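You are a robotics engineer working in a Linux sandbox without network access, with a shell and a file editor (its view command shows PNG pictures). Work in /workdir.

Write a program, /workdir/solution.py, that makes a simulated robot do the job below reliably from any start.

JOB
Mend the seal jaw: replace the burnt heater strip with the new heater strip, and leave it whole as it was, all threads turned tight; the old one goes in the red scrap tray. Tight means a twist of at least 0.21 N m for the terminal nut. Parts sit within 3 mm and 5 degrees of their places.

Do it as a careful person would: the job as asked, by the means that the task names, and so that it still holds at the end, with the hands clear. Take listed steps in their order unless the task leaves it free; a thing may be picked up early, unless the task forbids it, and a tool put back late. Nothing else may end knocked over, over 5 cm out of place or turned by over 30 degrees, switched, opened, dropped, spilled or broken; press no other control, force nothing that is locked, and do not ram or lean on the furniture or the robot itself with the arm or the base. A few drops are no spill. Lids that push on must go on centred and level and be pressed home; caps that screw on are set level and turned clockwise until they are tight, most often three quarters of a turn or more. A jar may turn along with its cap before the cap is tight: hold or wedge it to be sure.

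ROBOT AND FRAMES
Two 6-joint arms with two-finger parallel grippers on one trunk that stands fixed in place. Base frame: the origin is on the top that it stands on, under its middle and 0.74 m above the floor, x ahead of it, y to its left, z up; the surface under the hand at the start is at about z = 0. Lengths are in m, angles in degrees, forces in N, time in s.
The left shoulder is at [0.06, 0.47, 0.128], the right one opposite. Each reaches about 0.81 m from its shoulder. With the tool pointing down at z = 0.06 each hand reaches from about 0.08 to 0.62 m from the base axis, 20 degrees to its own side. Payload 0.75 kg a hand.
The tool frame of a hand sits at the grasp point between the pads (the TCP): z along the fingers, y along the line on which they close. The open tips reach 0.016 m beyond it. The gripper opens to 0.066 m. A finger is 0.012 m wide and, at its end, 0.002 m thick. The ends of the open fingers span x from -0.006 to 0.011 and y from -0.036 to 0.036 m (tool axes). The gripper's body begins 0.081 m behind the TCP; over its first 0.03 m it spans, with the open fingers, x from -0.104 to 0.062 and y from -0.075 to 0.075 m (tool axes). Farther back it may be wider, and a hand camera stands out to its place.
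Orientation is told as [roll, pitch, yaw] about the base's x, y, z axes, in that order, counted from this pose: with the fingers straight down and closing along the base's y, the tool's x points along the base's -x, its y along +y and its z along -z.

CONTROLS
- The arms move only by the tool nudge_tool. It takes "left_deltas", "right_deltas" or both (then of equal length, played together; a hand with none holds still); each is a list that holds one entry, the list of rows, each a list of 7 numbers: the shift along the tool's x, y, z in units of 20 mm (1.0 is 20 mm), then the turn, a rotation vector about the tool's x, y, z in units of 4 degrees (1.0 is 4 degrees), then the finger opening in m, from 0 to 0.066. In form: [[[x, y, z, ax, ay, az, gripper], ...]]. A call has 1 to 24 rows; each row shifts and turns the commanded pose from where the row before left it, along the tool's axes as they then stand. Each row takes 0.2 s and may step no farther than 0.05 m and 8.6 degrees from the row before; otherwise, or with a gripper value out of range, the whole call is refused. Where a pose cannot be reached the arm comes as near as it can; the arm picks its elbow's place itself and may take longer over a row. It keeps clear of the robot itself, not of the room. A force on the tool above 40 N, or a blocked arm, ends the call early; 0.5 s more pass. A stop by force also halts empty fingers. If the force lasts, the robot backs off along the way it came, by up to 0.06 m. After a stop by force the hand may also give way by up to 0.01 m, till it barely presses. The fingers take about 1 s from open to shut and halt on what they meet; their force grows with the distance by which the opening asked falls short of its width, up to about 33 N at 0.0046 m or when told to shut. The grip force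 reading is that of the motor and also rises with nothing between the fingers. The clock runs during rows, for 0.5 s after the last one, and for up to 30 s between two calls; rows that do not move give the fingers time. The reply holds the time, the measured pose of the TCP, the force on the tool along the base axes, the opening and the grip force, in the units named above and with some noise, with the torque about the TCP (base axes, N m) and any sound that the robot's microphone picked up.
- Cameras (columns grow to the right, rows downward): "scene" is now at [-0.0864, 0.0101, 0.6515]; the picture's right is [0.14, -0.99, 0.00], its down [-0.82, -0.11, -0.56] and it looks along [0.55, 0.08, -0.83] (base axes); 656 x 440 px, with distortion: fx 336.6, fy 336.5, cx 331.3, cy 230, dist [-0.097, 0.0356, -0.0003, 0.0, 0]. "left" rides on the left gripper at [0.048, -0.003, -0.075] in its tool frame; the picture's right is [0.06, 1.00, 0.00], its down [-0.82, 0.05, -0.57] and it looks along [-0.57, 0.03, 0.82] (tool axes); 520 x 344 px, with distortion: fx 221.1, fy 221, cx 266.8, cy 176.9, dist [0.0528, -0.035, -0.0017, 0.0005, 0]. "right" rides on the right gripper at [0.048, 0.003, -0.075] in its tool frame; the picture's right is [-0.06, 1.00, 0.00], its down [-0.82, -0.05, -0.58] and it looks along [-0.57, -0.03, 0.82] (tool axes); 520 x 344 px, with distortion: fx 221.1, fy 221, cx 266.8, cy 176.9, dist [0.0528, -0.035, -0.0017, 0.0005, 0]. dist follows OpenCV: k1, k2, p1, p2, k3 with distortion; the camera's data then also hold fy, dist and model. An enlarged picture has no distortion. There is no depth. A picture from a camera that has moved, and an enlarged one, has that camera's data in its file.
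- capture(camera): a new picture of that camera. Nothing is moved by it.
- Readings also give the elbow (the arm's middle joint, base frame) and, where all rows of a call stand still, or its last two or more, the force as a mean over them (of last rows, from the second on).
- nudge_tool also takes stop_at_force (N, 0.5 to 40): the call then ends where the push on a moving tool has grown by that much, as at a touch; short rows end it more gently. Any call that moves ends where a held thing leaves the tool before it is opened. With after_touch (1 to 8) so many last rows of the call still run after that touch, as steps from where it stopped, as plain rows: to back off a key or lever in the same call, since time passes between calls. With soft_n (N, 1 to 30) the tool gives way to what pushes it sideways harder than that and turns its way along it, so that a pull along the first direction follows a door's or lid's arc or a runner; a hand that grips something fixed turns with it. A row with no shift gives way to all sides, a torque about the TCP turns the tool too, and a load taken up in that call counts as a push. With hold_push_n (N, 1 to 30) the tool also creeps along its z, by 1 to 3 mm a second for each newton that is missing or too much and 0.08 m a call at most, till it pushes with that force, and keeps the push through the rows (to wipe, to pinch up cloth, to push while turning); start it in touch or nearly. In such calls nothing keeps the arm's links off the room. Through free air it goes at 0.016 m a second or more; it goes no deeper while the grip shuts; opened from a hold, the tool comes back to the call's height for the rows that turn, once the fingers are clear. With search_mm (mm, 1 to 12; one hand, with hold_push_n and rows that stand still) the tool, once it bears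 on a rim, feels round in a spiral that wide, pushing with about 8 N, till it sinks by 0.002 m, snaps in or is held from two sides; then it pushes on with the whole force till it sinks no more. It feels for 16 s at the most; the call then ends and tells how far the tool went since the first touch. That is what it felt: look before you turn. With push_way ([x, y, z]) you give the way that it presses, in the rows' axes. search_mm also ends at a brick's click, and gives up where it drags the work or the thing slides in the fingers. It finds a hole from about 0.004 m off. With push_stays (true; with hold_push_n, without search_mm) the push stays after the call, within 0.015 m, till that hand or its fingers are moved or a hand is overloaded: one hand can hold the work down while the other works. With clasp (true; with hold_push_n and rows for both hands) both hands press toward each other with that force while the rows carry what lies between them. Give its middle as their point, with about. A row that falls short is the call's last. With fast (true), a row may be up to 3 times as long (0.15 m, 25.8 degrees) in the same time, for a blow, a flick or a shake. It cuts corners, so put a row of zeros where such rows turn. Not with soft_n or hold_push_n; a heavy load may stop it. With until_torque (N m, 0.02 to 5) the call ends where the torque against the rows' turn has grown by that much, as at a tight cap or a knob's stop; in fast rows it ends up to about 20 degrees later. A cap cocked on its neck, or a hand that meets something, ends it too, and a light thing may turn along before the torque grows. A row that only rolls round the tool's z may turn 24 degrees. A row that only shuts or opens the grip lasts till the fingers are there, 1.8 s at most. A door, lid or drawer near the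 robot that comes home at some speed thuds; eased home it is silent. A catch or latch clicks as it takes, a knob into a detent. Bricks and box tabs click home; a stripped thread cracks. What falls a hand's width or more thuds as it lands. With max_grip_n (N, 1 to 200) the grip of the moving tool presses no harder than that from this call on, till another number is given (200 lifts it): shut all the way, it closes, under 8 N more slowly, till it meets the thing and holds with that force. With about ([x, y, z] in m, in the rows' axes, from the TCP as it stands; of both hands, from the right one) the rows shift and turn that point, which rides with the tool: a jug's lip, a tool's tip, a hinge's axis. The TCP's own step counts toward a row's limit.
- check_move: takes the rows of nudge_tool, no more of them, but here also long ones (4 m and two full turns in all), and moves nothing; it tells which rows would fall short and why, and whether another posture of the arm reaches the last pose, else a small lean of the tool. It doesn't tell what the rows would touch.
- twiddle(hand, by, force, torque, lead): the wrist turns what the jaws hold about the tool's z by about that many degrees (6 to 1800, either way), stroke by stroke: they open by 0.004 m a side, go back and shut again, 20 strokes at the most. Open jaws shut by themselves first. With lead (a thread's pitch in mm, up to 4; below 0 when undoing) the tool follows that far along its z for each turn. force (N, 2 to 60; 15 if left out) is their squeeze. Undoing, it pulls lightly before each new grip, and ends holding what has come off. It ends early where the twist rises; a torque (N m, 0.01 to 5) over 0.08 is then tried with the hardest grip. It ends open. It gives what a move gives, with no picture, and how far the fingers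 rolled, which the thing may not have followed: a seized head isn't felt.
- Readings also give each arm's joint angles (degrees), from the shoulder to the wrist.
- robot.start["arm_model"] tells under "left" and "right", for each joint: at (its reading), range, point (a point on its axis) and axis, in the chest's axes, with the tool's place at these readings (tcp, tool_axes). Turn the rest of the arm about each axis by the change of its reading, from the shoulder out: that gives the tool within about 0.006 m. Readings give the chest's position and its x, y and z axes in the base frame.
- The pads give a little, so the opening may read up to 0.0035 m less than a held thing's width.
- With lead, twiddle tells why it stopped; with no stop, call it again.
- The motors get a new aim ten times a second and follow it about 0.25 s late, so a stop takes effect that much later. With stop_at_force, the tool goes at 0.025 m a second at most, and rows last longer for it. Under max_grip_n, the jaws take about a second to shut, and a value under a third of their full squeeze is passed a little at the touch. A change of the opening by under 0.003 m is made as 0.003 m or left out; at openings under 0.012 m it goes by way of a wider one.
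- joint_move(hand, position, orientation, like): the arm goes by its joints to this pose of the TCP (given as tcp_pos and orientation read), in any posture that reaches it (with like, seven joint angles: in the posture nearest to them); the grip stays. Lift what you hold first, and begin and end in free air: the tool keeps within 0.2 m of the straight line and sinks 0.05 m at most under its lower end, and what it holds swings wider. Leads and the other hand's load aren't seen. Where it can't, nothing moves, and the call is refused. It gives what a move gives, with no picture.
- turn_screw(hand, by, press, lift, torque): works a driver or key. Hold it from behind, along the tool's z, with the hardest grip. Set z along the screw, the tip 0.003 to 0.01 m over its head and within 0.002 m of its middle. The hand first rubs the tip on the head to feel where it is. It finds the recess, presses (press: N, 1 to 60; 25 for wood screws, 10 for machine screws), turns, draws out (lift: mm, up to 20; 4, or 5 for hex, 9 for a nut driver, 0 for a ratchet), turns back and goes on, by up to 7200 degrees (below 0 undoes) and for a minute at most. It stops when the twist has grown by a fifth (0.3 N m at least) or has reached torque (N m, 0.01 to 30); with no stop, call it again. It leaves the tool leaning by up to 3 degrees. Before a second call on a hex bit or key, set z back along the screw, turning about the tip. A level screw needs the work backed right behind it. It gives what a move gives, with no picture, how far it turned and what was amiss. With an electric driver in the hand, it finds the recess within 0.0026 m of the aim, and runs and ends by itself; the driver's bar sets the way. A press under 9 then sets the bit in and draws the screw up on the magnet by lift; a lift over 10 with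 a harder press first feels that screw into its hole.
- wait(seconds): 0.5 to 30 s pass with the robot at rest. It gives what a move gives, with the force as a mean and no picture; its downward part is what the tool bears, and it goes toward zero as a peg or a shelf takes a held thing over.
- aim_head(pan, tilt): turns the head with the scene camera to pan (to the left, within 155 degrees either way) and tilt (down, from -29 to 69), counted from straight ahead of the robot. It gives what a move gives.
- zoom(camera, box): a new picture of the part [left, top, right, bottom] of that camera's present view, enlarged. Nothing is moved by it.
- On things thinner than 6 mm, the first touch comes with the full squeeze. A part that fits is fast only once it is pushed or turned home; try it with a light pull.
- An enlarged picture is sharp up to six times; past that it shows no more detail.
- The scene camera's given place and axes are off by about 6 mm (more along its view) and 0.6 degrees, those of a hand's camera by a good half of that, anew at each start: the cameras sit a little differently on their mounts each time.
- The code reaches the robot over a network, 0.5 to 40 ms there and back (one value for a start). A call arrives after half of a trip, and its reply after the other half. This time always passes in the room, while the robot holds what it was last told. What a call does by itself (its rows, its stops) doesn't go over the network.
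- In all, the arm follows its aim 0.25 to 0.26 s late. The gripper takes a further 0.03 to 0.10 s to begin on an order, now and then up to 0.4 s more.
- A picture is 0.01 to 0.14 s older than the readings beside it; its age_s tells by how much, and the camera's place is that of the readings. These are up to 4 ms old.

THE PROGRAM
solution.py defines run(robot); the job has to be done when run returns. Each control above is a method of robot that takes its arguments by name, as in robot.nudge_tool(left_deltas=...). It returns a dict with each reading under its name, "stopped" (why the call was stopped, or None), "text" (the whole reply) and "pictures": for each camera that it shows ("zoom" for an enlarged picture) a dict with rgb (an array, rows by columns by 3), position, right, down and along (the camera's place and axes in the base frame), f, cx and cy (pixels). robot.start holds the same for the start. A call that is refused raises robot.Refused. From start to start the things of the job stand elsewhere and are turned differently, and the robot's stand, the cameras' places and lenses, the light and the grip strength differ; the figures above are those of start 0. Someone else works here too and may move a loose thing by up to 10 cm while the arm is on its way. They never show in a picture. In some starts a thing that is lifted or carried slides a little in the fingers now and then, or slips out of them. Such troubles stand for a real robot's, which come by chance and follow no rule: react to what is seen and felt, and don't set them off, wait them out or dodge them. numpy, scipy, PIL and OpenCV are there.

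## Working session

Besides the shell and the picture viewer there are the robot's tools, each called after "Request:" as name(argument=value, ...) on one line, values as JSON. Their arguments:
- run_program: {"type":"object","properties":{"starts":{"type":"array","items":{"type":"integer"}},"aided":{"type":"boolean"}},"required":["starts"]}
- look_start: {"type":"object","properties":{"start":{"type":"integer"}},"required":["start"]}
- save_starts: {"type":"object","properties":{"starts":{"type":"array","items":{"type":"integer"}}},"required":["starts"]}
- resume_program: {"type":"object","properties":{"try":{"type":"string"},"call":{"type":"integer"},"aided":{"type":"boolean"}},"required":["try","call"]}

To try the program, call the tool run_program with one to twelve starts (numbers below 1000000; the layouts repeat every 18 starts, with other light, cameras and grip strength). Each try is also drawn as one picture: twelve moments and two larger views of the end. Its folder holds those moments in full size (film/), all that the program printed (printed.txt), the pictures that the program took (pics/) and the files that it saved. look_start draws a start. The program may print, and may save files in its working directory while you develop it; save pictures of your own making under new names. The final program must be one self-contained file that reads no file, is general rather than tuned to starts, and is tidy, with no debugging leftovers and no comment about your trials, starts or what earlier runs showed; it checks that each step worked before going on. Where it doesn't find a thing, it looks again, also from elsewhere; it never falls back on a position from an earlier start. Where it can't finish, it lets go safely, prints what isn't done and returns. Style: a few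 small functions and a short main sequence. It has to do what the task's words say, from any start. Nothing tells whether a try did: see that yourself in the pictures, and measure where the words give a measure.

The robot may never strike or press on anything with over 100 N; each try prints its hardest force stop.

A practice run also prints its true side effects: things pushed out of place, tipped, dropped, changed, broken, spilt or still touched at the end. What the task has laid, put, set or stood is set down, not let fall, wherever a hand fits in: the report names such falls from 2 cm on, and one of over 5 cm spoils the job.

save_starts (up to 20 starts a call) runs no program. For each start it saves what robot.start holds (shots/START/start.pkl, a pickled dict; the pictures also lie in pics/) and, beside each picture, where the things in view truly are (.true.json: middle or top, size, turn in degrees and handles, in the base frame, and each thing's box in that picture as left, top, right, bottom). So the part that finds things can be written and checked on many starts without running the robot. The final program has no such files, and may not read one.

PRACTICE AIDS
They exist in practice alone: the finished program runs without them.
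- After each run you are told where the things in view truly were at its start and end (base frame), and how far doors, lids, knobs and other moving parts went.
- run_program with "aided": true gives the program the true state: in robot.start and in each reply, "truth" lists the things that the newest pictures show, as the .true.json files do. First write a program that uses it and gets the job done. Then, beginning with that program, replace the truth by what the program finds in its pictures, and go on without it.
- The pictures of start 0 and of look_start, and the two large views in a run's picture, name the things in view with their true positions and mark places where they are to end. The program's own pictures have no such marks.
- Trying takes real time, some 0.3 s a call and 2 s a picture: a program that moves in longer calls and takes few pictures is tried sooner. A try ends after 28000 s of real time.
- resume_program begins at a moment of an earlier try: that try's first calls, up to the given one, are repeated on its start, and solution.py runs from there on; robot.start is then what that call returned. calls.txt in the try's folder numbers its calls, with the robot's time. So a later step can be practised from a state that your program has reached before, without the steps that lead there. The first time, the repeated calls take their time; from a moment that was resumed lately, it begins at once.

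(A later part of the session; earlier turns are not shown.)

```bash
cd /workdir; cat dev/vision.py dev/devlog.py dev/dbg.py dev/off.py dev/e21.py dev/s6.py
```

```text
# ---------------------------------------------------------------- fitting shapes to pictures

def tones(rgb):
    """Brightness and two hues, on a logarithmic scale so that steps do not depend on the light."""
    mix = np.array([[0.35, 0.55, 0.1], [1.3, -1.3, 0], [0.5, 0.5, -1]], np.float32)
    return np.log(np.asarray(rgb, np.float32) + 14) @ mix.T


GAMMA, BLOOM, PLAY, SEEN = 2.2, 0.1, 0.45, 0.55
TONES = tones(list(PAINTS.values()))


class View:
    """A picture with its lens."""

    def __init__(self, picture):
        self.rgb = np.asarray(picture["rgb"], np.float32)
        self.f = np.array([picture["f"], picture.get("fy", picture["f"])])
        self.centre = np.array([picture["cx"], picture["cy"]])
        self.dist = np.array(picture.get("dist", np.zeros(5)), float)
        self.told = pose(np.array(picture["position"]) * 1000)
        axes = np.array([picture["right"], picture["down"], picture["along"]]).T
        self.told[:3, :3] = Rotation.from_matrix(axes).as_matrix()
        self.tones = tones(self.rgb)

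    def pixels(self, points):
        """Where points given in the camera's axes appear."""
        x, y = (points[..., :2] / np.maximum(points[..., 2:], 1)).T
        k1, k2, p1, p2, k3 = self.dist
        r = np.minimum(x * x + y * y, 2.0)
        scale = 1 + r * (k1 + r * (k2 + r * k3))
        bent = [x * scale + 2 * p1 * x * y + p2 * (r + 2 * x * x),
                y * scale + 2 * p2 * x * y + p1 * (r + 2 * y * y)]
        return np.array(bent).T * self.f + self.centre

    def rays(self, pixels):
        lens = np.array([[self.f[0], 0, self.centre[0]], [0, self.f[1], self.centre[1]], [0, 0, 1]])
        flat = cv2.undistortPoints(np.array(pixels, float).reshape(-1, 1, 2), lens, self.dist)[:, 0]
        return np.c_[flat, np.ones(len(flat))]

    def shows(self, points, margin=4):
        at = self.pixels(points)
        inside = (at > margin).all(-1) & (at < np.array(self.rgb.shape[1::-1]) - 1 - margin).all(-1)
        return inside & (points[..., 2] > 20) & (norm(points[..., :2], axis=-1) < 1.1 * points[..., 2])


def sample(image, at):
    at = np.ascontiguousarray(at, np.float32)
    return cv2.remap(image, at, None, cv2.INTER_LINEAR, borderMode=cv2.BORDER_REPLICATE)


def cast(rays, things):
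    """Depth and paint of what each ray from the camera meets first; things are (shape, pose)."""
    depth, paint = np.full(len(rays), 1e4), np.full(len(rays), PAINT["table"])
    for shape, T in things:
        back = inv(T)
        local = (rays @ back[:3, :3].T).astype(np.float32)
        for solid in shape:
            normals = solid.planes[:, :3].astype(np.float32)
            rate = normals @ local.T + np.float32(1e-9)
            t = -(normals @ back[:3, 3] + solid.planes[:, 3]).astype(np.float32)[:, None] / rate
            enter, leave = np.where(rate < 0, t, -1e9).max(0), np.where(rate > 0, t, 1e9).min(0)
            hit = (enter < leave) & (enter > 0) & (enter < depth)
            depth[hit], paint[hit] = enter[hit], solid.paint
    return depth, paint


def outline(view, sought, others):
    """The visible colour edges of the sought things: points, directions across them, steps of tone, weights.

    A fourth number of each step tells how far any other step will do, as with shiny or shaded things.
    """
    points = np.vstack([carry(T, edge_points(shape)) for shape, T in sought])
    ways = np.vstack([s.ways @ T[:3, :3].T for shape, T in sought for s in shape])
    keep = view.shows(points)
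    points, ways = points[keep], ways[keep]
    along = view.pixels(points + ways / 2) - view.pixels(points - ways / 2)
    aside = unit(np.cross(points, ways)) * points[:, 2:] / view.f[0]
    across = unit(along[:, ::-1] * [1, -1])
    across *= np.sign(((view.pixels(points + aside) - view.pixels(points)) * across).sum(1))[:, None]
    rays = np.vstack([points + aside * k for k in (0.15, -0.15, 2, -2)])
    depth, paint = (v.reshape(4, -1) for v in cast(unit(rays), sought + others))
    keep = (paint[0] != paint[1]) & (paint[0] == paint[2]) & (paint[1] == paint[3])
    keep &= (abs(depth[:2].min(0) - norm(points, axis=1)) < 1.5) & (paint != PAINT["unknown"]).all(0)
    step = TONES[paint[0]] - TONES[paint[1]]
    shiny, pale = ((paint[:2] == PAINT[name]).any(0) & (paint[:2] != PAINT["hole"]).all(0) for name in ("brass", "ceramic"))
    step[shiny, 0] *= 0.4
    keep &= norm(step, axis=1) > 0.3
    weight = np.minimum(norm(along, axis=1), 6) / 4
    return points[keep], across[keep], np.c_[step, 0.6 * (shiny | pale)][keep], weight[keep]


def slopes(view, points, pivot):
    """How the points move in the picture with a shift (mm) and a turn (degrees) of the pivot."""
    local, here = carry(inv(pivot), points), view.pixels(points)
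    moves = [pivot @ pose(d[:3], d[3:]) for d in np.eye(6) * 0.01]
    return here, np.stack([view.pixels(carry(M, local)) - here for M in moves], -1) / 0.01


def agreement(seen, step):
    """0 to 1: how well the steps of tone in a picture agree with the expected ones."""
    rise = np.maximum((seen * unit(step[..., :3])).sum(-1), step[..., 3] * (norm(seen, axis=-1) - 0.05))
    return np.tanh(np.maximum(rise, 0) / (0.45 * np.minimum(norm(step[..., :3], axis=-1), 1)))


def search(view, sought, others, pivot, doubt):
    """Coarse search for the motion of the pivot that lays the outline on the picture."""
    rng = np.random.default_rng(0)
    points, across, step, weight = outline(view, sought, others)
    if len(points) < 12:
        return np.zeros(6)
    pick = rng.choice(len(points), 200, p=weight / weight.sum())
    here, slope = slopes(view, points[pick], pivot)
    root = np.linalg.cholesky(doubt)
    slope, tries = slope @ root, rng.normal(size=(3000, 6))
    reach = np.sqrt((slope ** 2).sum((1, 2)).mean())
    for k in range(7):
        blur = max(reach * 0.25 * 0.62 ** k, 1.2)
        at = here + (tries @ slope.reshape(-1, 6).T).reshape(len(tries), -1, 2)
        image, aside = cv2.GaussianBlur(view.tones, (0, 0), blur * 0.6), across[pick] * blur * 1.2
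        score = agreement(sample(image, at + aside) - sample(image, at - aside), step[pick]).mean(1)
        score -= 0.004 * (tries ** 2).sum(1)
        best = tries[np.argsort(-score)[:60]]
        noise = rng.multivariate_normal(np.zeros(6), np.cov(best.T) * 0.5, 1200)
        tries = np.vstack([best, best[rng.integers(0, 60, 1200) * rng.integers(0, 2, 1200)] + noise])
    return root @ best[0]


def edge_offsets(view, here, across, step, reach):
    """How far across each outline point the picture's own edge lies, and how clear it is."""
    t = np.arange(-reach - 1, reach + 1.01, 0.5)
    along = across[:, ::-1] * [1, -1]
    at = here[:, None] + across[:, None] * t[:, None]
    rgb = sum(sample(view.rgb, at + along[:, None] * k) for k in (-1.5, -0.5, 0.5, 1.5)) / 4
    t = t[2:-2]
    clear = agreement(tones(rgb[:, 4:]) - tones(rgb[:, :-4]), step[:, None])
    light = (rgb / 255) ** GAMMA
    slope = norm(light[:, 4:] - light[:, :-4], axis=-1)
    peak = np.zeros_like(clear, bool)
    peak[:, 1:-1] = (slope[:, 1:-1] >= slope[:, 2:]) & (slope[:, 1:-1] > slope[:, :-2])
    score = peak * clear * slope ** 0.3 * np.exp(-0.5 * (t / reach) ** 2)
    k, n = np.clip(score.argmax(1), 1, len(t) - 2), np.arange(len(here))
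    a, b, c = slope[n, k - 1], slope[n, k], slope[n, k + 1]
    between = 0.25 * np.clip((a - c) / np.minimum(a - 2 * b + c, -1e-9), -1, 1)
    return t[k] + between - BLOOM * np.tanh(3 * step[:, 0]), (peak * clear)[n, k]


def fit(views, sought, others, pivot, doubt, coarse=True):
    """Moves the sought things as one until their outline lies on the pictures of one camera pose.

    All poses are in the camera's axes; doubt is the covariance of the pivot's shift and turn.
    Returns that shift and turn, the share of the outline that was found, and the doubt that is left.
    """
    x = search(views[0], sought, others, pivot, doubt) if coarse else np.zeros(6)
    for reach in (6, 4, 3, 2.5):
        moved, rows = pivot @ pose(x[:3], x[3:]), [np.zeros((0, 9))]
        now = [(shape, moved @ inv(pivot) @ T) for shape, T in sought]
        for view in views:
            points, across, step, weight = outline(view, now, others)
            if len(points):
                here, slope = slopes(view, points, moved)
                grain = max(1, PLAY * view.f[0] / np.median(points[:, 2]))
                off, clear = edge_offsets(view, here, across, step, reach * grain)
                rows.append(np.c_[np.einsum("ni,nij->nj", across, slope) / grain, off / grain, clear, weight])
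        rows = np.vstack(rows)
        if len(rows) < 12:
            return np.zeros(6), 0.0, doubt
        A, (off, clear, weight), dx = rows[:, :6], rows[:, 6:].T, np.zeros(6)
        for _ in range(6):
            w = 0.5 * weight * clear / (1 + ((off - A @ dx) / (reach / 3.5)) ** 2) ** 2
            left = inv(A.T * w @ A + inv(doubt))
            dx = left @ (A.T @ (w * off) - inv(doubt) @ x)
        step = pose(x[:3], x[3:]) @ pose(dx[:3], dx[3:])
        x = np.r_[step[:3, 3], turn_of(step)]
    found, telling = (abs(off - A @ dx) < 1.5) & (clear > 0.3), A[:, :2] ** 2 + 0.005 * (A[:, :2] ** 2).mean()
    each_way = min(np.average(found, weights=weight * w) for w in telling.T)
    return x, min(np.average(found, weights=weight), 1.5 * each_way), left


def ground(half_x, half_y, z, step):
    """A level grid of points round the origin."""
    x, y = np.meshgrid(*[np.arange(-(h // step), h // step + 1) * step for h in (half_x, half_y)], indexing="ij")
    return np.dstack([x, y, x * 0 + z])


def top_view(view, points, others):
    """The picture's tones at a grid of points; not a number out of view and where the other things appear."""
    flat, image = points.reshape(-1, 3), view.tones.copy()
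    for shape, T in others:
        cv2.fillConvexPoly(image, cv2.convexHull(view.pixels(carry(T, edge_points(shape))).astype(np.int32)), (np.nan,) * 3)
    image = sample(image, view.pixels(flat).reshape(*points.shape[:2], 2))
    image[~view.shows(flat).reshape(points.shape[:2])] = np.nan
    return image


def ridges(image):
    """Steps of tone down the rows and along the columns, with strong ones counting no more than clear ones."""
    steps = np.nan_to_num(np.gradient(cv2.GaussianBlur(image, (0, 0), 1.5), axis=(0, 1)))
    return steps / np.sqrt(0.05 ** 2 + (steps ** 2).sum((0, 3), keepdims=True))


def scan(view, sought, others, middle, reach, yaws):
    """Level poses round the middle pose at which the picture looks most like the sought things, best first."""
    size = abs(np.vstack([carry(T, edge_points(shape)) for shape, T in sought])).max(0) * (1, 1, 0.7) + (10, 10, 0)
    wide = reach + norm(size[:2])
    top, found = top_view(view, carry(middle, ground(wide, wide, size[2], 2)), others), []
    for yaw in yaws:
        turned, patch = middle @ pose(turn=(0, 0, yaw)), ground(*size, 2)
        paints = cast(unit(carry(turned, patch).reshape(-1, 3)), [(shape, turned @ T) for shape, T in sought])[1]
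        model = ridges(TONES[paints].reshape(patch.shape))
        spin = cv2.getRotationMatrix2D((len(top) // 2,) * 2, -yaw, 1)
        image = ridges(cv2.warpAffine(top, spin, top.shape[:2], borderValue=(np.nan,) * 3))
        score = sum(cv2.matchTemplate(a, b, cv2.TM_CCORR) for a, b in zip(image, model)) / (model ** 2).sum()
        for _ in range(4):
            k = np.array(np.unravel_index(score.argmax(), score.shape))
            found.append((score.max(), turned @ pose((*(2 * k + 1 - score.shape), 0))))
            cv2.circle(score, (int(k[1]), int(k[0])), 12, 0, -1)
    found = [T for _, T in sorted(found, key=lambda pair: -pair[0])]
    return [T for k, T in enumerate(found) if all(norm(T[:3, 3] - U[:3, 3]) > 20 for U in found[:k])]
import pickle, time, os
LOG=[]; COST={}; PRINT=False
def DEBUG(arm,tag,views,seen,pivot,x,share,left):
    M=pivot@pose(x[:3],x[3:])@inv(pivot)
    names='+'.join(NAMES.get(id(s),'?') for s,T in seen[0])[:24]
    k=SPY.calls
    note(f'  [{k}] t={SPY.time} {names} share {share:.2f} x',x,'sd',np.sqrt(np.diag(left)))
    LOG.append(dict(tag=tag,call=k,side=arm and arm.side,views=[dict(v.__dict__,rgb=v.rgb.astype(np.uint8),tones=None) for v in views],
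        seen=[[(NAMES.get(id(s),'?'),T) for s,T in g] for g in seen],M=M,pivot=pivot,x=x,share=share,left=left,
        q=arm and arm.q,mount=arm and arm.mount,tool=arm and arm.tool,opening=arm and arm.opening))
    sheet([overlay(v,[(s,M@T) for s,T in seen[0]],seen[1],1,f'{k} {names} {share:.2f}') for v in views],f'fit{k:04d}_{len(LOG)%10}.jpg',len(views))
def note(*a):
    with open('notes.txt','a') as f: print(*a,file=f)
def DEBUG_STOP(arm):
    note('!!',SPY.calls,said(arm.reply))
    if arm.load and 'left the tool' in arm.reply['text']:
        was=arm.tool@arm.held; arm.picture(); SPY.wait(seconds=1); arm.picture(); SPY.capture(camera='scene')
        note('SLIP',arm.load.name,'from',arm.load.place[:3,3],'at',was[:3,3],'now',truth(arm.load.name.split()[-1]))
MOVES=[]
def DEBUG_MOVE(arm,q0,before,q,cmd,free): MOVES.append(dict(call=SPY.calls,side=arm.side,q0=q0,before=before,goal=q,cmd=cmd,got=arm.q,free=free,load=arm.load and arm.load.name))
def dump(**kw):
    pickle.dump(dict(log=LOG,moves=MOVES,**kw),open('log.pkl','wb'))
    print('cost',{k:(v[0],round(v[1]),round(v[2])) for k,v in COST.items()},'real',round(time.time()-SPY.t0))
def truth(*names):
    return [(t['name'],t['centre'],t['yaw'],t['tilt']) for t in SPY.truth or [] if any(n in t['name'] for n in names) and 'centre' in t]
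def said(r): return [l for l in r['text'].split('\n') if not l.startswith(('left_','right_','chest','head'))]
NAMES={id(v):k for k,v in globals().items() if k.isupper() and isinstance(v,list) and v and isinstance(v[0],Solid)}
class Spy:
    def setup(self,robot):
        self.robot=robot; self.start=robot.start; self.Refused=robot.Refused; self.calls=0; self.time=robot.start.get('time',0); self.truth=robot.start.get('truth'); self.t0=time.time()
        return self
    def __getattr__(self,name):
        f=getattr(self.__dict__['robot'],name)
        def g(**kw):
            t=time.time(); r=f(**kw); self.calls+=1
            c=COST.setdefault(name,[0,0,0]); c[0]+=1; c[1]+=time.time()-t; c[2]+=r.get('time',self.time)-self.time
            self.time=r.get('time',self.time); self.truth=r.get('truth') or self.truth
            return r
        return g
SPY=Spy()
def checkpoint(bench,label):
    """Saves the program's state so that a later run can go on from this call."""
    st=dict(calls=SPY.calls,label=label,arms=[{k:v for k,v in a.__dict__.items() if k not in('robot','lens','reply','load')} for a in bench.arms], loads=[a.load and a.load.name for a in bench.arms],
            lens=[a.lens.__dict__ for a in bench.arms],
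            things={n:{k:v for k,v in t.__dict__.items() if k in('place','seated','undone','fast','taken')} for n,t in ((t.name,t) for t in bench.things)},clutter=bench.clutter)
    pickle.dump(st,open(f'state{SPY.calls}.pkl','wb')); note('==',SPY.calls,f't={SPY.time}',label,truth(label.split()[-1])); print('==',SPY.calls,f't={SPY.time}',label) if PRINT else 0
def restore(path):
    st=pickle.load(open(path,'rb')); SPY.calls=st['calls']; arms=[]
    for d,l in zip(st['arms'],st['lens']):
        a=Arm.__new__(Arm); a.__dict__.update(d); a.robot=SPY; a.reply=SPY.start; a.lens=View.__new__(View); a.lens.__dict__.update(l); arms.append(a)
    bench=Bench.__new__(Bench); A=globals()['Arm']; it=iter(arms); globals()['Arm']=lambda r,s: next(it); bench.__init__(SPY); globals()['Arm']=A
    bench.T=T={t.name:t for t in bench.things}; bench.clutter=st['clutter']
    for n,d in st['things'].items(): T[n].__dict__.update(d)
    for a,n in zip(arms,st.get('loads',[None,None])): a.load=n and T[n]
    return bench
def DEBUG_END(): dump()
def overlay(view, sought, others, scale=2, extra=None):
    im=cv2.resize(view.rgb.astype(np.uint8),None,fx=scale,fy=scale,interpolation=cv2.INTER_CUBIC)
    points, across, step, weight = outline(view, sought, others)
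    if len(points):
        here=view.pixels(points); g=max(1,PLAY*view.f[0]/np.median(points[:,2])); off,clear=edge_offsets(view,here,across,step,2.5*g)
        for p,o,c in zip(here,off,clear):
            col=(0,255,0) if abs(o)<1.5*g and c>0.3 else (255,0,255)
            q=(p+0.5)*scale-0.5
            cv2.circle(im,(int(round(q[0]*8)),int(round(q[1]*8))),8,col,-1,cv2.LINE_AA,3)
    if extra: cv2.putText(im,extra,(4,18),0,0.6,(255,255,0),2)
    return im
def sheet(ims,out,cols=3):
    h=max(i.shape[0] for i in ims); w=max(i.shape[1] for i in ims)
    W=np.zeros((h*((len(ims)+cols-1)//cols),w*cols,3),np.uint8)
    for k,i in enumerate(ims): W[h*(k//cols):h*(k//cols)+i.shape[0],w*(k%cols):w*(k%cols)+i.shape[1]]=i
    cv2.imwrite(out,W[:,:,::-1])
np.set_printoptions(precision=2,suppress=True,linewidth=200)
def loadpic(path):
    import json
    d=json.load(open(path.replace('.png','.json'))); d['rgb']=cv2.imread(path)[:,:,::-1].copy(); return d
import pickle,sys
for f in 'geo shapes parts vision arm job dbg'.split(): exec(open(f'/workdir/dev/{f}.py').read())
def mkview(d):
    v=View.__new__(View); v.__dict__.update(d); v.rgb=v.rgb.astype(np.float32); v.tones=tones(v.rgb); return v
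def loadlog(*runs): return [e for r in runs for e in pickle.load(open(f'/workdir/runs/{r}/log.pkl','rb'))['log']]
def groups(e): return [[(globals()[n] if n!='?' else fingers(e['opening']),T) for n,T in g] for g in e['seen']]
def mkarm(k,side):
    class R: start=pickle.load(open(f'/workdir/shots/{k}/start.pkl','rb'))
    return Arm(R,side)
def run(robot):
    robot=SPY.setup(robot); bench=restore('/workdir/runs/022_start15/state200.pkl'); T=bench.T; part=bench.burnt
    try:
        arm,grip=choose_grip(bench,part,part.place,raised(bench.tray.place,4))
        def tr():
            arm.picture(); return [(t['centre'],t['yaw'],t['tilt']) for t in SPY.truth if 'burnt' in t['name']]
        def look():
            h=arm.held; ok=see_held(bench,arm); d=gap(h,arm.held); seen=arm.held; arm.held=h; return ok,(inv(h)@seen)[:3,3],turn_of(inv(h)@seen)
        for trial,(dy,soft) in enumerate(((0,0),(0,0),(2,0),(-2,0),(2,1),(-2,1),(0,1))):
            approach(bench,arm,part,grip)
            arm.load=part; arm.held=pose((inv(arm.tool) @ part.place @ grip)[:3, 3] * (1, 0, 1)) @ inv(grip); part.seated=False
            t0=arm.tool; arm.send([0],max_grip_n=200); t1=arm.tool
            print(trial,dy,soft,'shut',gap(part.place@grip,t0),gap(t0,t1)[:3],arm.opening)
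            goal=shifted(t1,np.r_[0,dy,28])
            if soft:
                send=arm.send; arm.send=lambda aims,**o: send(aims,soft_n=1,**o)
            try: miss=arm.move(goal,step=12,free=False)
            except Trouble as e: print(e,said(arm.reply)); miss=None
            if soft: del arm.send; print(said(arm.reply))
            print('   went',gap(t1,arm.tool),'force',arm.reply[arm.side+'_ft_force'],tr(),look())
            if soft: arm.regain()
            miss=arm.move(t1,step=12,free=False,push=3); print('   back',gap(t1,arm.tool))
            release(arm,bench.seat(part)); part.seated=True; print('   ',tr())
    finally:
        dump()
exec(open('/workdir/dev/off.py').read())
import json,glob
def note(*a): pass
ims=[]
for k in [int(a) for a in sys.argv[1:]] or range(18):
    class R: start=pickle.load(open(f'/workdir/shots/{k}/start.pkl','rb'))
    v=View(R.start['pictures']['scene'])
    T={t['name']:t for t in json.load(open(glob.glob(f'/workdir/shots/{k}/pics/*scene.true.json')[0]))['things'] if 'centre' in t}
    b=Bench(R); flat=lambda t: pose(np.array(t['centre'])*[1000,1000,0],(0,0,t['yaw']+90))
    b.jaw.place=flat(T['clamp frame'])
    for t in b.things: t.place=b.seat(t)
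    b.tray.place=flat(T['red scrap tray']); b.new.place=flat(T['new heater strip'])
    map_clutter(b,v); txt=[]
    d=lambda w: w[0].side[0]+str(int(round(np.degrees(np.arccos(-w[1][2,2])))))
    try:
        seat=b.seat(b.new); w=choose_grip(b,b.new,b.new.place,seat)
        if not w:
            f,w=choose_grip(b,b.new,b.new.place),choose_grip(b,b.new,seat); b.new.place=free_spot(b,b.new,f,w); txt.append('over '+d(f))
        txt.append('new '+d(w))
        for i in (5,3,4,2,1,0):
            p=b.stack[i]; w=choose_grip(b,p,p.place); p.seated=False; p.place=free_spot(b,p,w); txt.append(p.name+' '+d(w))
        txt.append('burnt '+d(choose_grip(b,b.burnt,b.burnt.place,b.tray.place)))
    except Exception as e: txt.append(repr(e))
    print(k,*txt,sep='; ')
    P=carry(inv(v.told),TABLE); im=sample(v.rgb,v.pixels(P.reshape(-1,3)).reshape(*P.shape[:2],2)); im[b.clutter>0]*=(1,0.6,0.6)
    for t in b.stack+[b.new]: im[stamp(np.zeros_like(b.clutter),t.shape,t.place,TABLE[0,0])>0]=(0,0,255) if t is not b.new else (0,255,255)
    im=cv2.resize(im[::-1,::-1].astype(np.uint8),None,fx=2,fy=2); cv2.putText(im,str(k),(4,20),0,0.8,(255,255,0),2); ims.append(im)
sheet(ims,'/workdir/pics/m.png',4)
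```

```bash
cd /workdir; for s in 0 3 4 12 15 16; do echo "######## $s"; cat runs/025_start$s/printed.txt | cut -c1-260 | head -40; grep -nE "^(==|TROUBLE|SLIP|!!)" runs/025_start$s/notes.txt | cut -c1-260; done
```

```text
######## 0
Mishap: the right arm was stopped on its way.
Mishap: there is no room to lay down the new strip.
Mishap: there is no room to lay down the new strip.
Mishap: there is no room to lay down the new strip.
Mishap: there is no room to lay down the new strip.
Mishap: there is no room to lay down the new strip.
Not done: bring the new strip within reach; take off the frame; take off the cover; put the burnt strip in the scrap tray; put on the new strip; put on the cover; put on the frame; put on the right bush; put on the left bush; put on the right nut; put on the l
cost {'joint_move': (3, 3, 3), 'nudge_tool': (109, 619, 300), 'capture': (25, 53, 0), 'zoom': (50, 127, 0), 'aim_head': (6, 13, 14)} real 960
3:== 10 t=10.3 prepare  []
10:== 15 t=11.9 survey  []
36:== 65 t=143.6 take_off left nut [('terminal nut', [0.119, 0.263, 0.008], -105.0, 0), ('terminal nut', [0.15, -0.05, 0.073], -90.0, 0)]
46:== 82 t=162.8 take_off left bush [('ceramic bush', [0.241, 0.137, 0.006], -90.0, 0)]
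49:!! 87 ['time: 174.0', "right hand out of reach, approached as far as the arm can: row 1 (row 1: the arm would meet the robot's body; short by 0.005 m and 1.0 degrees)", "right joints allow a turn about the tool's z of: [190.0, -160.0]"]
50:TROUBLE 88 the right arm was stopped on its way
84:== 143 t=281.6 take_off right nut [('terminal nut', [0.119, 0.263, 0.008], -105.0, 0), ('terminal nut', [0.241, -0.111, 0.008], 37.0, 0)]
94:== 160 t=300.3 take_off right bush [('ceramic bush', [0.241, 0.137, 0.006], -90.0, 0), ('ceramic bush', [0.237, -0.207, 0.006], -90.0, 0)]
95:TROUBLE 160 there is no room to lay down the new strip
108:TROUBLE 169 there is no room to lay down the new strip
121:TROUBLE 177 there is no room to lay down the new strip
134:TROUBLE 185 there is no room to lay down the new strip
147:TROUBLE 193 there is no room to lay down the new strip
148:== 193 t=316.9 clear_hands  []
######## 3
Mishap: the left arm was stopped on its way.
Mishap: the new strip does not go down on its seat.
Mishap: the right arm was stopped on its way.
Mishap: the new strip is not in the fingers.
Mishap: the new strip is not where it was.
Mishap: the new strip is not where it was.
Not done: put on the new strip; put on the cover; put on the frame; put on the right bush; put on the left bush; put on the right nut; put on the left nut
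cost {'joint_move': (6, 9, 5), 'nudge_tool': (175, 975, 473), 'capture': (46, 91, 0), 'zoom': (94, 187, 0), 'aim_head': (4, 5, 5)} real 1437
3:== 10 t=9.1 prepare  []
10:== 15 t=10.7 survey  []
36:== 65 t=143.4 take_off left nut [('terminal nut', [0.169, 0.112, 0.008], -106.0, 0), ('terminal nut', [0.2, -0.2, 0.073], -90.0, 0)]
46:== 83 t=166.9 take_off left bush [('ceramic bush', [0.289, -0.011, 0.006], -90.0, 0)]
72:== 132 t=269.9 take_off right nut [('terminal nut', [0.169, 0.112, 0.008], -106.0, 0), ('terminal nut', [0.226, -0.365, 0.008], 23.0, 0)]
82:== 149 t=288.9 take_off right bush [('ceramic bush', [0.289, -0.011, 0.006], -90.0, 0), ('ceramic bush', [0.135, -0.285, 0.006], -90.0, 0)]
83:== 149 t=288.9 bring_near new strip [('new heater strip', [0.213, -0.291, 0.005], 44.0, 0), ('burnt heater strip', [0.2, -0.1, 0.041], -90.0, 0)]
95:== 173 t=310.2 take_off frame [('clamp frame', [0.355, -0.127, 0.004], -90.0, 0)]
107:== 201 t=337.0 take_off cover [('seal cover', [0.311, -0.367, 0.011], -90.0, 0)]
110:!! 207 ['time: 348.3', "left hand out of reach, approached as far as the arm can: row 2 (row 2: the arm would meet the robot's body; short by 0.012 m and 0.0 degrees)", "left joints allow a turn about the tool's z of: [10.0, -180.0]"]
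111:TROUBLE 208 the left arm was stopped on its way
142:== 253 t=390.1 scrap burnt strip [('new heater strip', [0.213, -0.291, 0.005], 44.0, 0), ('burnt heater strip', [0.306, 0.179, 0.009], -90.0, 0)]
157:TROUBLE 284 the new strip does not go down on its seat
158:!! 285 ['time: 445.6', "right joints allow a turn about the tool's z of: [190.0, -150.0]", 'stops so far: 1, the hardest at 40 N', 'stopped in row 4 (right hand): the force on the tool passed its limit at 40 N (the readings are from after the stop); the co
159:TROUBLE 286 the right arm was stopped on its way
160:!! 287 ['time: 447.8', "right joints allow a turn about the tool's z of: [190.0, -150.0]", 'stops so far: 2, the hardest at 40 N', 'stopped in row 4 (right hand): the force on the tool passed its limit at 40 N (the readings are from after the stop); the co
161:TROUBLE 288 the new strip is not in the fingers
183:TROUBLE 309 the new strip is not where it was
202:TROUBLE 324 the new strip is not where it was
203:== 325 t=482.6 clear_hands  []
######## 4
Mishap: the cover is not seen on its seat.
Mishap: the frame does not go down on its seat.
Mishap: the frame does not go down on its seat.
Mishap: the frame does not go down on its seat.
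Mishap: the frame does not go down on its seat.
Mishap: the frame is not seen in the fingers.
Mishap: the frame is not seen where it was laid.
Not done: put on the frame; put on the right bush; put on the left bush; put on the right nut; put on the left nut
cost {'joint_move': (6, 11, 5), 'nudge_tool': (278, 1372, 753), 'capture': (91, 161, 0), 'zoom': (197, 299, 0), 'aim_head': (7, 7, 8)} real 2052
3:== 10 t=10.1 prepare  []
10:== 15 t=11.6 survey  []
36:== 65 t=141.4 take_off left nut [('terminal nut', [0.209, 0.156, 0.008], -106.0, 0), ('terminal nut', [0.25, -0.15, 0.073], -90.0, 0)]
46:== 82 t=159.4 take_off left bush [('ceramic bush', [0.168, 0.111, 0.006], -90.0, 0), ('ceramic bush', [0.25, -0.15, 0.06], -90.0, 0)]
72:== 131 t=265.6 take_off right nut [('terminal nut', [0.209, 0.156, 0.008], -106.0, 0), ('terminal nut', [0.211, -0.257, 0.008], 35.0, 0)]
82:== 152 t=289.8 take_off right bush [('ceramic bush', [0.168, 0.111, 0.006], -90.0, 0), ('ceramic bush', [0.171, -0.212, 0.006], -90.0, 0)]
83:== 152 t=289.8 bring_near new strip [('new heater strip', [0.311, -0.311, 0.005], -165.0, 0)]
95:== 177 t=313.0 take_off frame [('clamp frame', [0.35, -0.072, 0.004], -89.0, 0)]
107:== 201 t=336.6 take_off cover [('seal cover', [0.355, -0.438, 0.011], -89.0, 0)]
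121:== 231 t=368.3 scrap burnt strip [('new heater strip', [0.311, -0.311, 0.005], -165.0, 0), ('burnt heater strip', [0.355, 0.225, 0.009], -90.0, 0)]
137:== 263 t=404.7 put_on new strip [('new heater strip', [0.25, -0.05, 0.041], -90.0, 0), ('burnt heater strip', [0.355, 0.225, 0.009], -90.0, 0)]
152:TROUBLE 296 the cover is not seen on its seat
201:== 366 t=498.2 put_on cover [('seal cover', [0.251, -0.048, 0.047], -90.0, 0)]
215:TROUBLE 390 the frame does not go down on its seat
247:TROUBLE 433 the frame does not go down on its seat
279:TROUBLE 479 the frame does not go down on its seat
311:TROUBLE 523 the frame does not go down on its seat
337:TROUBLE 558 the frame is not seen in the fingers
342:TROUBLE 568 the frame is not seen where it was laid
358:== 579 t=765.5 clear_hands  []
######## 12
Mishap: the cover is not where it was.
Mishap: the cover is not where it was.
Mishap: the cover is not where it was.
Mishap: the cover is not where it was.
Mishap: the cover is not where it was.
Not done: put on the cover; put on the frame; put on the right bush; put on the left bush; put on the right nut; put on the left nut
cost {'joint_move': (3, 6, 3), 'nudge_tool': (166, 934, 463), 'capture': (49, 99, 0), 'zoom': (106, 207, 0), 'aim_head': (5, 7, 6)} real 1442
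3:== 10 t=10.4 prepare  []
10:== 15 t=11.9 survey  []
36:== 65 t=144.0 take_off left nut [('terminal nut', [0.159, 0.255, 0.008], -104.0, 0), ('terminal nut', [0.2, -0.05, 0.073], -90.0, 0)]
46:== 82 t=162.9 take_off left bush [('ceramic bush', [0.175, 0.31, 0.006], -90.0, 0)]
72:== 131 t=268.7 take_off right nut [('terminal nut', [0.159, 0.255, 0.008], -104.0, 0), ('terminal nut', [0.158, -0.159, 0.008], 24.0, 0)]
82:== 148 t=287.5 take_off right bush [('ceramic bush', [0.175, 0.31, 0.006], -90.0, 0), ('ceramic bush', [0.217, -0.165, 0.006], -90.0, 0)]
83:== 148 t=287.5 bring_near new strip [('new heater strip', [0.347, -0.301, 0.005], -135.0, 0), ('burnt heater strip', [0.2, 0.05, 0.041], -90.0, 0)]
95:== 175 t=316.5 take_off frame [('clamp frame', [0.304, 0.025, 0.004], -90.0, 0)]
107:== 199 t=337.4 take_off cover [('seal cover', [0.384, 0.049, 0.011], -90.0, 0)]
121:== 229 t=364.1 scrap burnt strip [('new heater strip', [0.347, -0.301, 0.005], -135.0, 0), ('burnt heater strip', [0.312, 0.335, 0.009], -90.0, 0)]
134:!! 255 ['time: 397.8', "right joints allow a turn about the tool's z of: [190.0, -160.0]", 'the right tool went since the first touch: [0.0013, 0.001, -0.0382]', 'stopped in row 1 (right hand): it sank and bears again, or is held from two sides; the comman
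139:== 262 t=402.3 put_on new strip [('new heater strip', [0.199, 0.05, 0.041], -90.0, 0), ('burnt heater strip', [0.312, 0.335, 0.009], -90.0, 0)]
142:TROUBLE 267 the cover is not where it was
162:TROUBLE 283 the cover is not where it was
181:TROUBLE 298 the cover is not where it was
200:TROUBLE 313 the cover is not where it was
219:TROUBLE 328 the cover is not where it was
220:== 329 t=471.0 clear_hands  []
######## 15
Mishap: the left nut is not in the fingers.
Mishap: the frame is not where it was.
Mishap: the frame or its goal is out of reach.
Mishap: the frame or its goal is out of reach.
Mishap: the frame or its goal is out of reach.
Mishap: the frame or its goal is out of reach.
Not done: put on the frame; put on the right bush; put on the left bush; put on the right nut; put on the left nut
cost {'joint_move': (3, 3, 3), 'nudge_tool': (198, 1029, 477), 'capture': (56, 108, 0), 'zoom': (109, 194, 0), 'aim_head': (6, 9, 19), 'wait': (1, 2, 1)} real 1537
3:== 10 t=10.3 prepare  []
10:== 15 t=11.7 survey  []
28:!! 53 ['time: 126.7', "left joints allow a turn about the tool's z of: [140.0, -200.0]", 'stopped in row 4 (left hand): the held thing left the tool; the commanded pose is now the measured one']
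29:SLIP left nut from [302.96  50.76  71.93] at [303.8   48.94  89.69] now [('terminal nut', [0.3, 0.05, 0.079], 91.0, 0), ('terminal nut', [0.3, -0.15, 0.073], -90.0, 0)]
30:TROUBLE 58 the left nut is not in the fingers
50:== 94 t=178.8 take_off left nut [('terminal nut', [0.257, 0.158, 0.008], -104.0, 0), ('terminal nut', [0.3, -0.15, 0.073], -90.0, 0)]
60:== 111 t=197.2 take_off left bush [('ceramic bush', [0.222, 0.107, 0.006], -89.0, 0), ('ceramic bush', [0.3, -0.15, 0.06], -90.0, 0)]
86:== 160 t=302.6 take_off right nut [('terminal nut', [0.257, 0.158, 0.008], -104.0, 0), ('terminal nut', [0.229, -0.28, 0.008], 38.0, 0)]
96:== 179 t=324.0 take_off right bush [('ceramic bush', [0.222, 0.107, 0.006], -89.0, 0), ('ceramic bush', [0.198, -0.226, 0.006], -90.0, 0)]
97:== 179 t=324.0 bring_near new strip [('new heater strip', [0.315, -0.289, 0.005], 125.0, 0)]
109:== 207 t=350.4 take_off frame [('clamp frame', [0.2, -0.055, 0.004], -90.0, 0)]
121:== 232 t=371.3 take_off cover [('seal cover', [0.404, -0.05, 0.011], -90.0, 0)]
136:== 267 t=408.3 scrap burnt strip [('new heater strip', [0.315, -0.289, 0.005], 125.0, 0), ('burnt heater strip', [0.409, 0.237, 0.009], -90.0, 0)]
152:== 303 t=450.6 put_on new strip [('new heater strip', [0.299, -0.051, 0.041], 90.0, 0), ('burnt heater strip', [0.409, 0.237, 0.009], -90.0, 0)]
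168:== 331 t=475.1 put_on cover [('seal cover', [0.3, -0.051, 0.047], -90.0, 0)]
171:TROUBLE 335 the frame is not where it was
187:TROUBLE 346 the frame or its goal is out of reach
202:TROUBLE 355 the frame or its goal is out of reach
217:TROUBLE 364 the frame or its goal is out of reach
232:TROUBLE 373 the frame or its goal is out of reach
233:== 373 t=499.7 clear_hands  []
######## 16
Mishap: the burnt strip is not in the fingers.
Mishap: the burnt strip is not where it was.
Mishap: the burnt strip is not where it was.
Mishap: the burnt strip is not where it was.
Mishap: the burnt strip is not where it was.
Not done: put the burnt strip in the scrap tray; put on the new strip; put on the cover; put on the frame; put on the right bush; put on the left bush; put on the right nut; put on the left nut
cost {'joint_move': (3, 3, 3), 'nudge_tool': (142, 845, 413), 'capture': (42, 86, 0), 'zoom': (86, 188, 0), 'aim_head': (5, 8, 5), 'wait': (1, 3, 2)} real 1294
3:== 10 t=9.0 prepare  []
10:== 15 t=10.4 survey  []
36:== 63 t=138.1 take_off left nut [('terminal nut', [0.346, -0.019, 0.008], 33.0, 0), ('terminal nut', [0.25, -0.2, 0.073], -90.0, 0)]
46:== 81 t=162.1 take_off left bush [('ceramic bush', [0.209, 0.099, 0.006], -91.0, 0)]
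72:== 130 t=270.2 take_off right nut [('terminal nut', [0.346, -0.019, 0.008], 33.0, 0), ('terminal nut', [0.163, -0.269, 0.008], 38.0, 0)]
82:== 147 t=289.7 take_off right bush [('ceramic bush', [0.209, 0.099, 0.006], -91.0, 0), ('ceramic bush', [0.232, -0.379, 0.006], -90.0, 0)]
83:== 147 t=289.7 bring_near new strip [('new heater strip', [0.301, -0.313, 0.005], -173.0, 0), ('burnt heater strip', [0.25, -0.1, 0.041], -90.0, 0)]
95:== 171 t=312.1 take_off frame [('clamp frame', [0.414, -0.12, 0.004], -91.0, 0)]
107:== 195 t=334.9 take_off cover [('seal cover', [0.322, -0.444, 0.011], -90.0, 0)]
114:!! 211 ['time: 357.9', "left joints allow a turn about the tool's z of: [150.0, -190.0]", 'stopped in row 5 (left hand): the held thing left the tool; the commanded pose is now the measured one']
115:SLIP burnt strip from [ 250.09 -100.73   36.  ] at [ 249.99 -101.78   96.5 ] now [('new heater strip', [0.301, -0.313, 0.005], -173.0, 0), ('burnt heater strip', [0.244, -0.101, 0.062], -86.0, 13)]
116:TROUBLE 216 the burnt strip is not in the fingers
137:TROUBLE 233 the burnt strip is not where it was
156:TROUBLE 248 the burnt strip is not where it was
175:TROUBLE 263 the burnt strip is not where it was
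194:TROUBLE 278 the burnt strip is not where it was
195:== 279 t=422.8 clear_hands  []
```

```bash
cd /workdir; sed -n 107,203p runs/025_start3/notes.txt | cut -c1-330
```

```text
== 201 t=337.0 take_off cover [('seal cover', [0.311, -0.367, 0.011], -90.0, 0)]
fetch burnt strip left [ -6.28  -6.28 -89.84]
  [206] t=346.6 BASE+BURNT share 0.97 x [ 0.5  -0.46  0.98  0.04 -0.57  0.1 ] sd [0.06 0.48 0.32 0.2  0.1  0.05]
!! 207 ['time: 348.3', "left hand out of reach, approached as far as the arm can: row 2 (row 2: the arm would meet the robot's body; short by 0.012 m and 0.0 degrees)", "left joints allow a turn about the tool's z of: [10.0, -180.0]"]
TROUBLE 208 the left arm was stopped on its way
  [212] t=354.8 TRAY share 0.96 x [ 0.06 -0.06  0.06  0.16 -0.56  0.13] sd [0.24 0.37 0.3  0.38 0.3  0.24]
spot scrap tray (array([317.95, 180.94,  -0.  ]), np.float64(-0.4948755645838848))
  [213] t=354.8 STRIP share 0.97 x [ 0.13 -0.09 -0.01  0.02  0.12 -0.02] sd [0.23 0.24 0.29 0.49 0.48 0.34]
spot new strip (array([ 216.45, -290.57,    0.  ]), np.float64(-46.37561247569073))
  [214] t=354.8 COVER share 0.94 x [-2.78 -5.07 -0.01  0.   -0.02  0.08] sd [0.23 0.25 0.3  0.22 0.49 0.18]
spot cover (array([ 316.84, -362.44,    0.  ]), np.float64(-0.07837395371802137))
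  [215] t=354.8 FRAME share 0.97 x [ 0.5  -2.43  0.04 -0.23 -0.28 -0.31] sd [0.22 0.27 0.29 0.38 0.34 0.27]
spot frame (array([ 359.61, -125.2 ,    0.  ]), np.float64(-0.017878720616059416))
  [216] t=354.8 BUSH share 0.96 x [-2.51  0.45 -0.02 -0.01 -0.02 -0.04] sd [0.19 0.2  0.3  0.49 0.49 2.42]
spot right bush (array([ 139.88, -284.6 ,    0.  ]), np.float64(-8.975678767152037e-06))
  [217] t=354.8 BUSH share 0.93 x [-0.13 -1.09 -0.01  0.02  0.01  0.02] sd [0.25 0.14 0.3  0.48 0.49 2.44]
spot left bush (array([295.05,  -9.87,   0.  ]), np.float64(0.00019064955195242407))
  [218] t=354.8 NUT share 1.00 x [-1.83 -0.82 -0.01  0.1   0.05 -0.16] sd [0.24 0.26 0.3  0.49 0.49 2.38]
spot right nut (array([ 229.44, -364.49,    0.  ]), np.float64(-6.0725816241236214e-05))
  [219] t=354.8 NUT share 0.98 x [-0.93 -0.98 -0.01  0.01 -0.   -0.11] sd [0.2  0.17 0.3  0.49 0.49 2.29]
spot left nut (array([174.98, 114.07,   0.  ]), np.float64(0.0006281727645028812))
fetch burnt strip left [ -9.42  -9.42 -89.64]
  [223] t=362.7 BASE+BURNT share 0.98 x [ 0.24 -0.07  0.22  0.1  -0.1   0.07] sd [0.06 0.51 0.3  0.19 0.1  0.05]
  [227] t=364.7 BASE+BURNT share 0.98 x [0.38 0.3  0.2  0.08 0.02 0.05] sd [0.05 0.49 0.2  0.15 0.1  0.04]
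touch [-0.74 -0.5   1.28 -0.54  0.04 -0.3 ]
shut burnt strip 13.2 [ 0.98  0.   18.11] [ 1.17  0.63 -0.16]
lift 0 [ 0.15 -0.55  7.07 -0.6  -0.17 -0.04] 13.2
lift 4 [-0.16  0.62 -2.27  0.4   0.14 -0.  ] 13.2
  [239] t=378.1 BURNT share 0.98 x [0.05 0.11 0.13 0.59 0.02 0.07] sd [0.05 0.66 0.4  0.25 0.19 0.05]
  [239] t=378.1 BURNT share 0.98 x [0.04 0.14 0.24 0.65 0.02 0.08] sd [0.05 0.87 0.45 0.28 0.19 0.05]
  [243] t=382.4 TRAY share 0.61 x [-2.97 -1.09  2.88  0.37 -0.25 -0.1 ] sd [0.38 4.88 0.74 1.02 1.41 0.56]
  [247] t=384.9 BURNT share 0.99 x [-0.02  0.21  0.05  0.05  0.01  0.  ] sd [0.05 0.72 0.4  0.25 0.2  0.05]
  [247] t=384.9 BURNT share 0.98 x [-0.02  0.66  0.12 -0.01  0.01  0.  ] sd [0.05 1.03 0.45 0.29 0.2  0.05]
down burnt strip [314.56 181.03   4.  ] -0.5430797218903223 [-0.61  0.67 -1.8   0.2   0.08 -0.23] 13.2
  [253] t=390.1 BURNT share 0.94 x [-2.7   0.45 -0.35  0.33  0.2   0.33] sd [0.09 1.09 0.78 0.45 1.   0.07]
== 253 t=390.1 scrap burnt strip [('new heater strip', [0.213, -0.291, 0.005], 44.0, 0), ('burnt heater strip', [0.306, 0.179, 0.009], -90.0, 0)]
fetch new strip right [ 0. -0. 90.]
  [258] t=398.6 STRIP share 1.00 x [ 3.58 -1.01  4.79 -0.16 -0.71  0.3 ] sd [0.57 0.52 0.66 0.68 0.69 0.05]
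  [262] t=400.6 STRIP share 1.00 x [-0.05  0.08  0.64 -0.67  0.   -0.04] sd [0.54 0.5  0.44 0.62 0.62 0.05]
touch [ 0.78  0.4   0.96  0.29 -0.21 -0.25]
shut new strip 13.2 [ 0.84  0.   16.95] [ 4.07 -2.67 -0.07]
lift 0 [-0.4   0.86 -0.41 -0.04  0.06  0.25] 13.2
  [274] t=415.9 STRIP share 0.99 x [ 0.1   0.11  0.24 -1.19 -0.01 -0.04] sd [0.05 0.64 0.38 0.26 0.2  0.05]
  [274] t=415.9 STRIP share 0.99 x [ 0.09  0.54  0.37 -1.41 -0.01 -0.06] sd [0.05 0.87 0.42 0.3  0.2  0.05]
  [277] t=415.9 BASE share 1.00 x [-0.31  0.01  0.31 -0.03 -0.02  0.04] sd [0.07 0.77 0.26 0.25 0.15 0.08]
held [ 0.73 -0.1  16.71] [ 0.95  0.93 90.03]
above [-0.49  0.27 -0.55 -0.01  0.13 -0.01]
   feel [-0.77  0.26 -2.07 -0.04  0.1  -0.28]
   feel [-0.13  3.2  11.03  1.25 -0.37 -0.1 ]
   search [ 1.65  3.51  9.93  0.87 -0.37  0.32]
TROUBLE 284 the new strip does not go down on its seat
!! 285 ['time: 445.6', "right joints allow a turn about the tool's z of: [190.0, -150.0]", 'stops so far: 1, the hardest at 40 N', 'stopped in row 4 (right hand): the force on the tool passed its limit at 40 N (the readings are from after the stop); the commanded pose is now the measured one']
TROUBLE 286 the right arm was stopped on its way
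!! 287 ['time: 447.8', "right joints allow a turn about the tool's z of: [190.0, -150.0]", 'stops so far: 2, the hardest at 40 N', 'stopped in row 4 (right hand): the force on the tool passed its limit at 40 N (the readings are from after the stop); the commanded pose is now the measured one']
TROUBLE 288 the new strip is not in the fingers
  [293] t=455.0 TRAY share 0.87 x [-1.41  0.29  0.06  0.17 -0.6   0.28] sd [0.24 0.37 0.29 0.38 0.31 0.24]
spot scrap tray (array([314.56, 181.03,  -0.  ]), np.float64(-0.5430797218903223))
  [294] t=455.0 BURNT share 0.84 x [-0.57 -0.4   0.04  0.34  0.01 -0.12] sd [0.23 0.31 0.3  0.38 0.49 0.27]
spot burnt strip (array([314.01, 180.98,   4.  ]), np.float64(-0.34123168181698105))
  [295] t=455.0 STRIP share 0.75 x [ 7.22  0.67  0.02 -0.1  -0.02  3.51] sd [0.19 0.41 0.3  0.47 0.49 0.26]
spot new strip (array([204.59, -99.2 ,  36.  ]), np.float64(-0.4011330848800464))
  [296] t=455.0 COVER share 0.94 x [-2.78 -5.06 -0.01  0.   -0.01  0.08] sd [0.23 0.25 0.3  0.22 0.49 0.18]
spot cover (array([ 316.84, -362.44,    0.  ]), np.float64(-0.07837395371802137))
  [297] t=455.0 FRAME share 0.97 x [ 0.5  -2.43  0.04 -0.22 -0.29 -0.31] sd [0.22 0.27 0.29 0.37 0.34 0.27]
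spot frame (array([ 359.61, -125.2 ,    0.  ]), np.float64(-0.017878720616059416))
  [298] t=455.0 BUSH share 0.97 x [-2.52  0.45 -0.02 -0.01 -0.02 -0.03] sd [0.19 0.2  0.3  0.48 0.49 2.42]
spot right bush (array([ 139.88, -284.6 ,    0.  ]), np.float64(-8.975678767152037e-06))
  [299] t=455.0 BUSH share 0.93 x [-0.12 -1.1  -0.01  0.02  0.    0.01] sd [0.25 0.14 0.3  0.48 0.49 2.44]
spot left bush (array([295.05,  -9.87,   0.  ]), np.float64(0.00019064955195242407))
  [300] t=455.0 NUT share 1.00 x [-1.79 -0.84 -0.02  0.09  0.05 -0.14] sd [0.24 0.26 0.3  0.49 0.49 2.38]
spot right nut (array([ 229.44, -364.49,    0.  ]), np.float64(-6.0725816241236214e-05))
  [301] t=455.0 NUT share 1.00 x [-0.95 -0.97 -0.   -0.   -0.01 -0.06] sd [0.2  0.17 0.3  0.49 0.49 2.3 ]
spot left nut (array([174.98, 114.07,   0.  ]), np.float64(0.0006281727645028812))
fetch new strip right [ 0. -0. 90.]
  [305] t=462.4 BASE+STRIP share 0.56 x [ 0.05  0.28 -0.14 -0.14  0.06 -0.04] sd [0.05 0.51 0.22 0.18 0.12 0.04]
  [309] t=464.5 BASE+STRIP share 0.49 x [ 0.27  0.11 -0.05  0.04 -0.06 -0.01] sd [0.06 0.52 0.18 0.15 0.12 0.04]
TROUBLE 309 the new strip is not where it was
  [313] t=470.6 TRAY share 0.89 x [-1.43  0.31  0.06  0.16 -0.59  0.3 ] sd [0.24 0.38 0.3  0.39 0.31 0.25]
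spot scrap tray (array([314.56, 181.03,  -0.  ]), np.float64(-0.5430797218903223))
  [314] t=470.6 BURNT share 0.83 x [-0.58 -0.53  0.04  0.4   0.01 -0.09] sd [0.23 0.29 0.3  0.37 0.49 0.26]
spot burnt strip (array([314.01, 180.98,   4.  ]), np.float64(-0.34123168181698105))
  [315] t=470.6 COVER share 0.95 x [-2.77 -5.02 -0.01  0.05 -0.02  0.09] sd [0.23 0.25 0.3  0.23 0.49 0.18]
spot cover (array([ 316.84, -362.44,    0.  ]), np.float64(-0.07837395371802137))
  [316] t=470.6 FRAME share 0.97 x [ 0.5  -2.4   0.04 -0.23 -0.28 -0.32] sd [0.22 0.27 0.29 0.38 0.34 0.27]
spot frame (array([ 359.61, -125.2 ,    0.  ]), np.float64(-0.017878720616059416))
  [317] t=470.6 BUSH share 0.96 x [-2.51  0.44 -0.02 -0.01 -0.03 -0.01] sd [0.19 0.2  0.3  0.48 0.49 2.42]
spot right bush (array([ 139.88, -284.6 ,    0.  ]), np.float64(-8.975678767152037e-06))
  [318] t=470.6 BUSH share 0.93 x [-0.11 -1.09 -0.01  0.02  0.    0.02] sd [0.26 0.14 0.3  0.48 0.49 2.44]
spot left bush (array([295.05,  -9.87,   0.  ]), np.float64(0.00019064955195242407))
  [319] t=470.6 NUT share 1.00 x [-1.79 -0.84 -0.02  0.09  0.05 -0.12] sd [0.24 0.25 0.3  0.49 0.49 2.38]
spot right nut (array([ 229.44, -364.49,    0.  ]), np.float64(-6.0725816241236214e-05))
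  [320] t=470.6 NUT share 0.97 x [-0.94 -0.97 -0.   -0.   -0.    0.02] sd [0.2  0.17 0.3  0.49 0.49 2.3 ]
spot left nut (array([174.98, 114.07,   0.  ]), np.float64(0.0006281727645028812))
fetch new strip right [ 0. -0. 90.]
  [324] t=477.8 BASE+STRIP share 0.51 x [-1.83  4.77  0.1   1.33 -2.93 -1.14] sd [0.06 0.98 0.47 0.57 0.17 0.07]
TROUBLE 324 the new strip is not where it was
== 325 t=482.6 clear_hands  []
```

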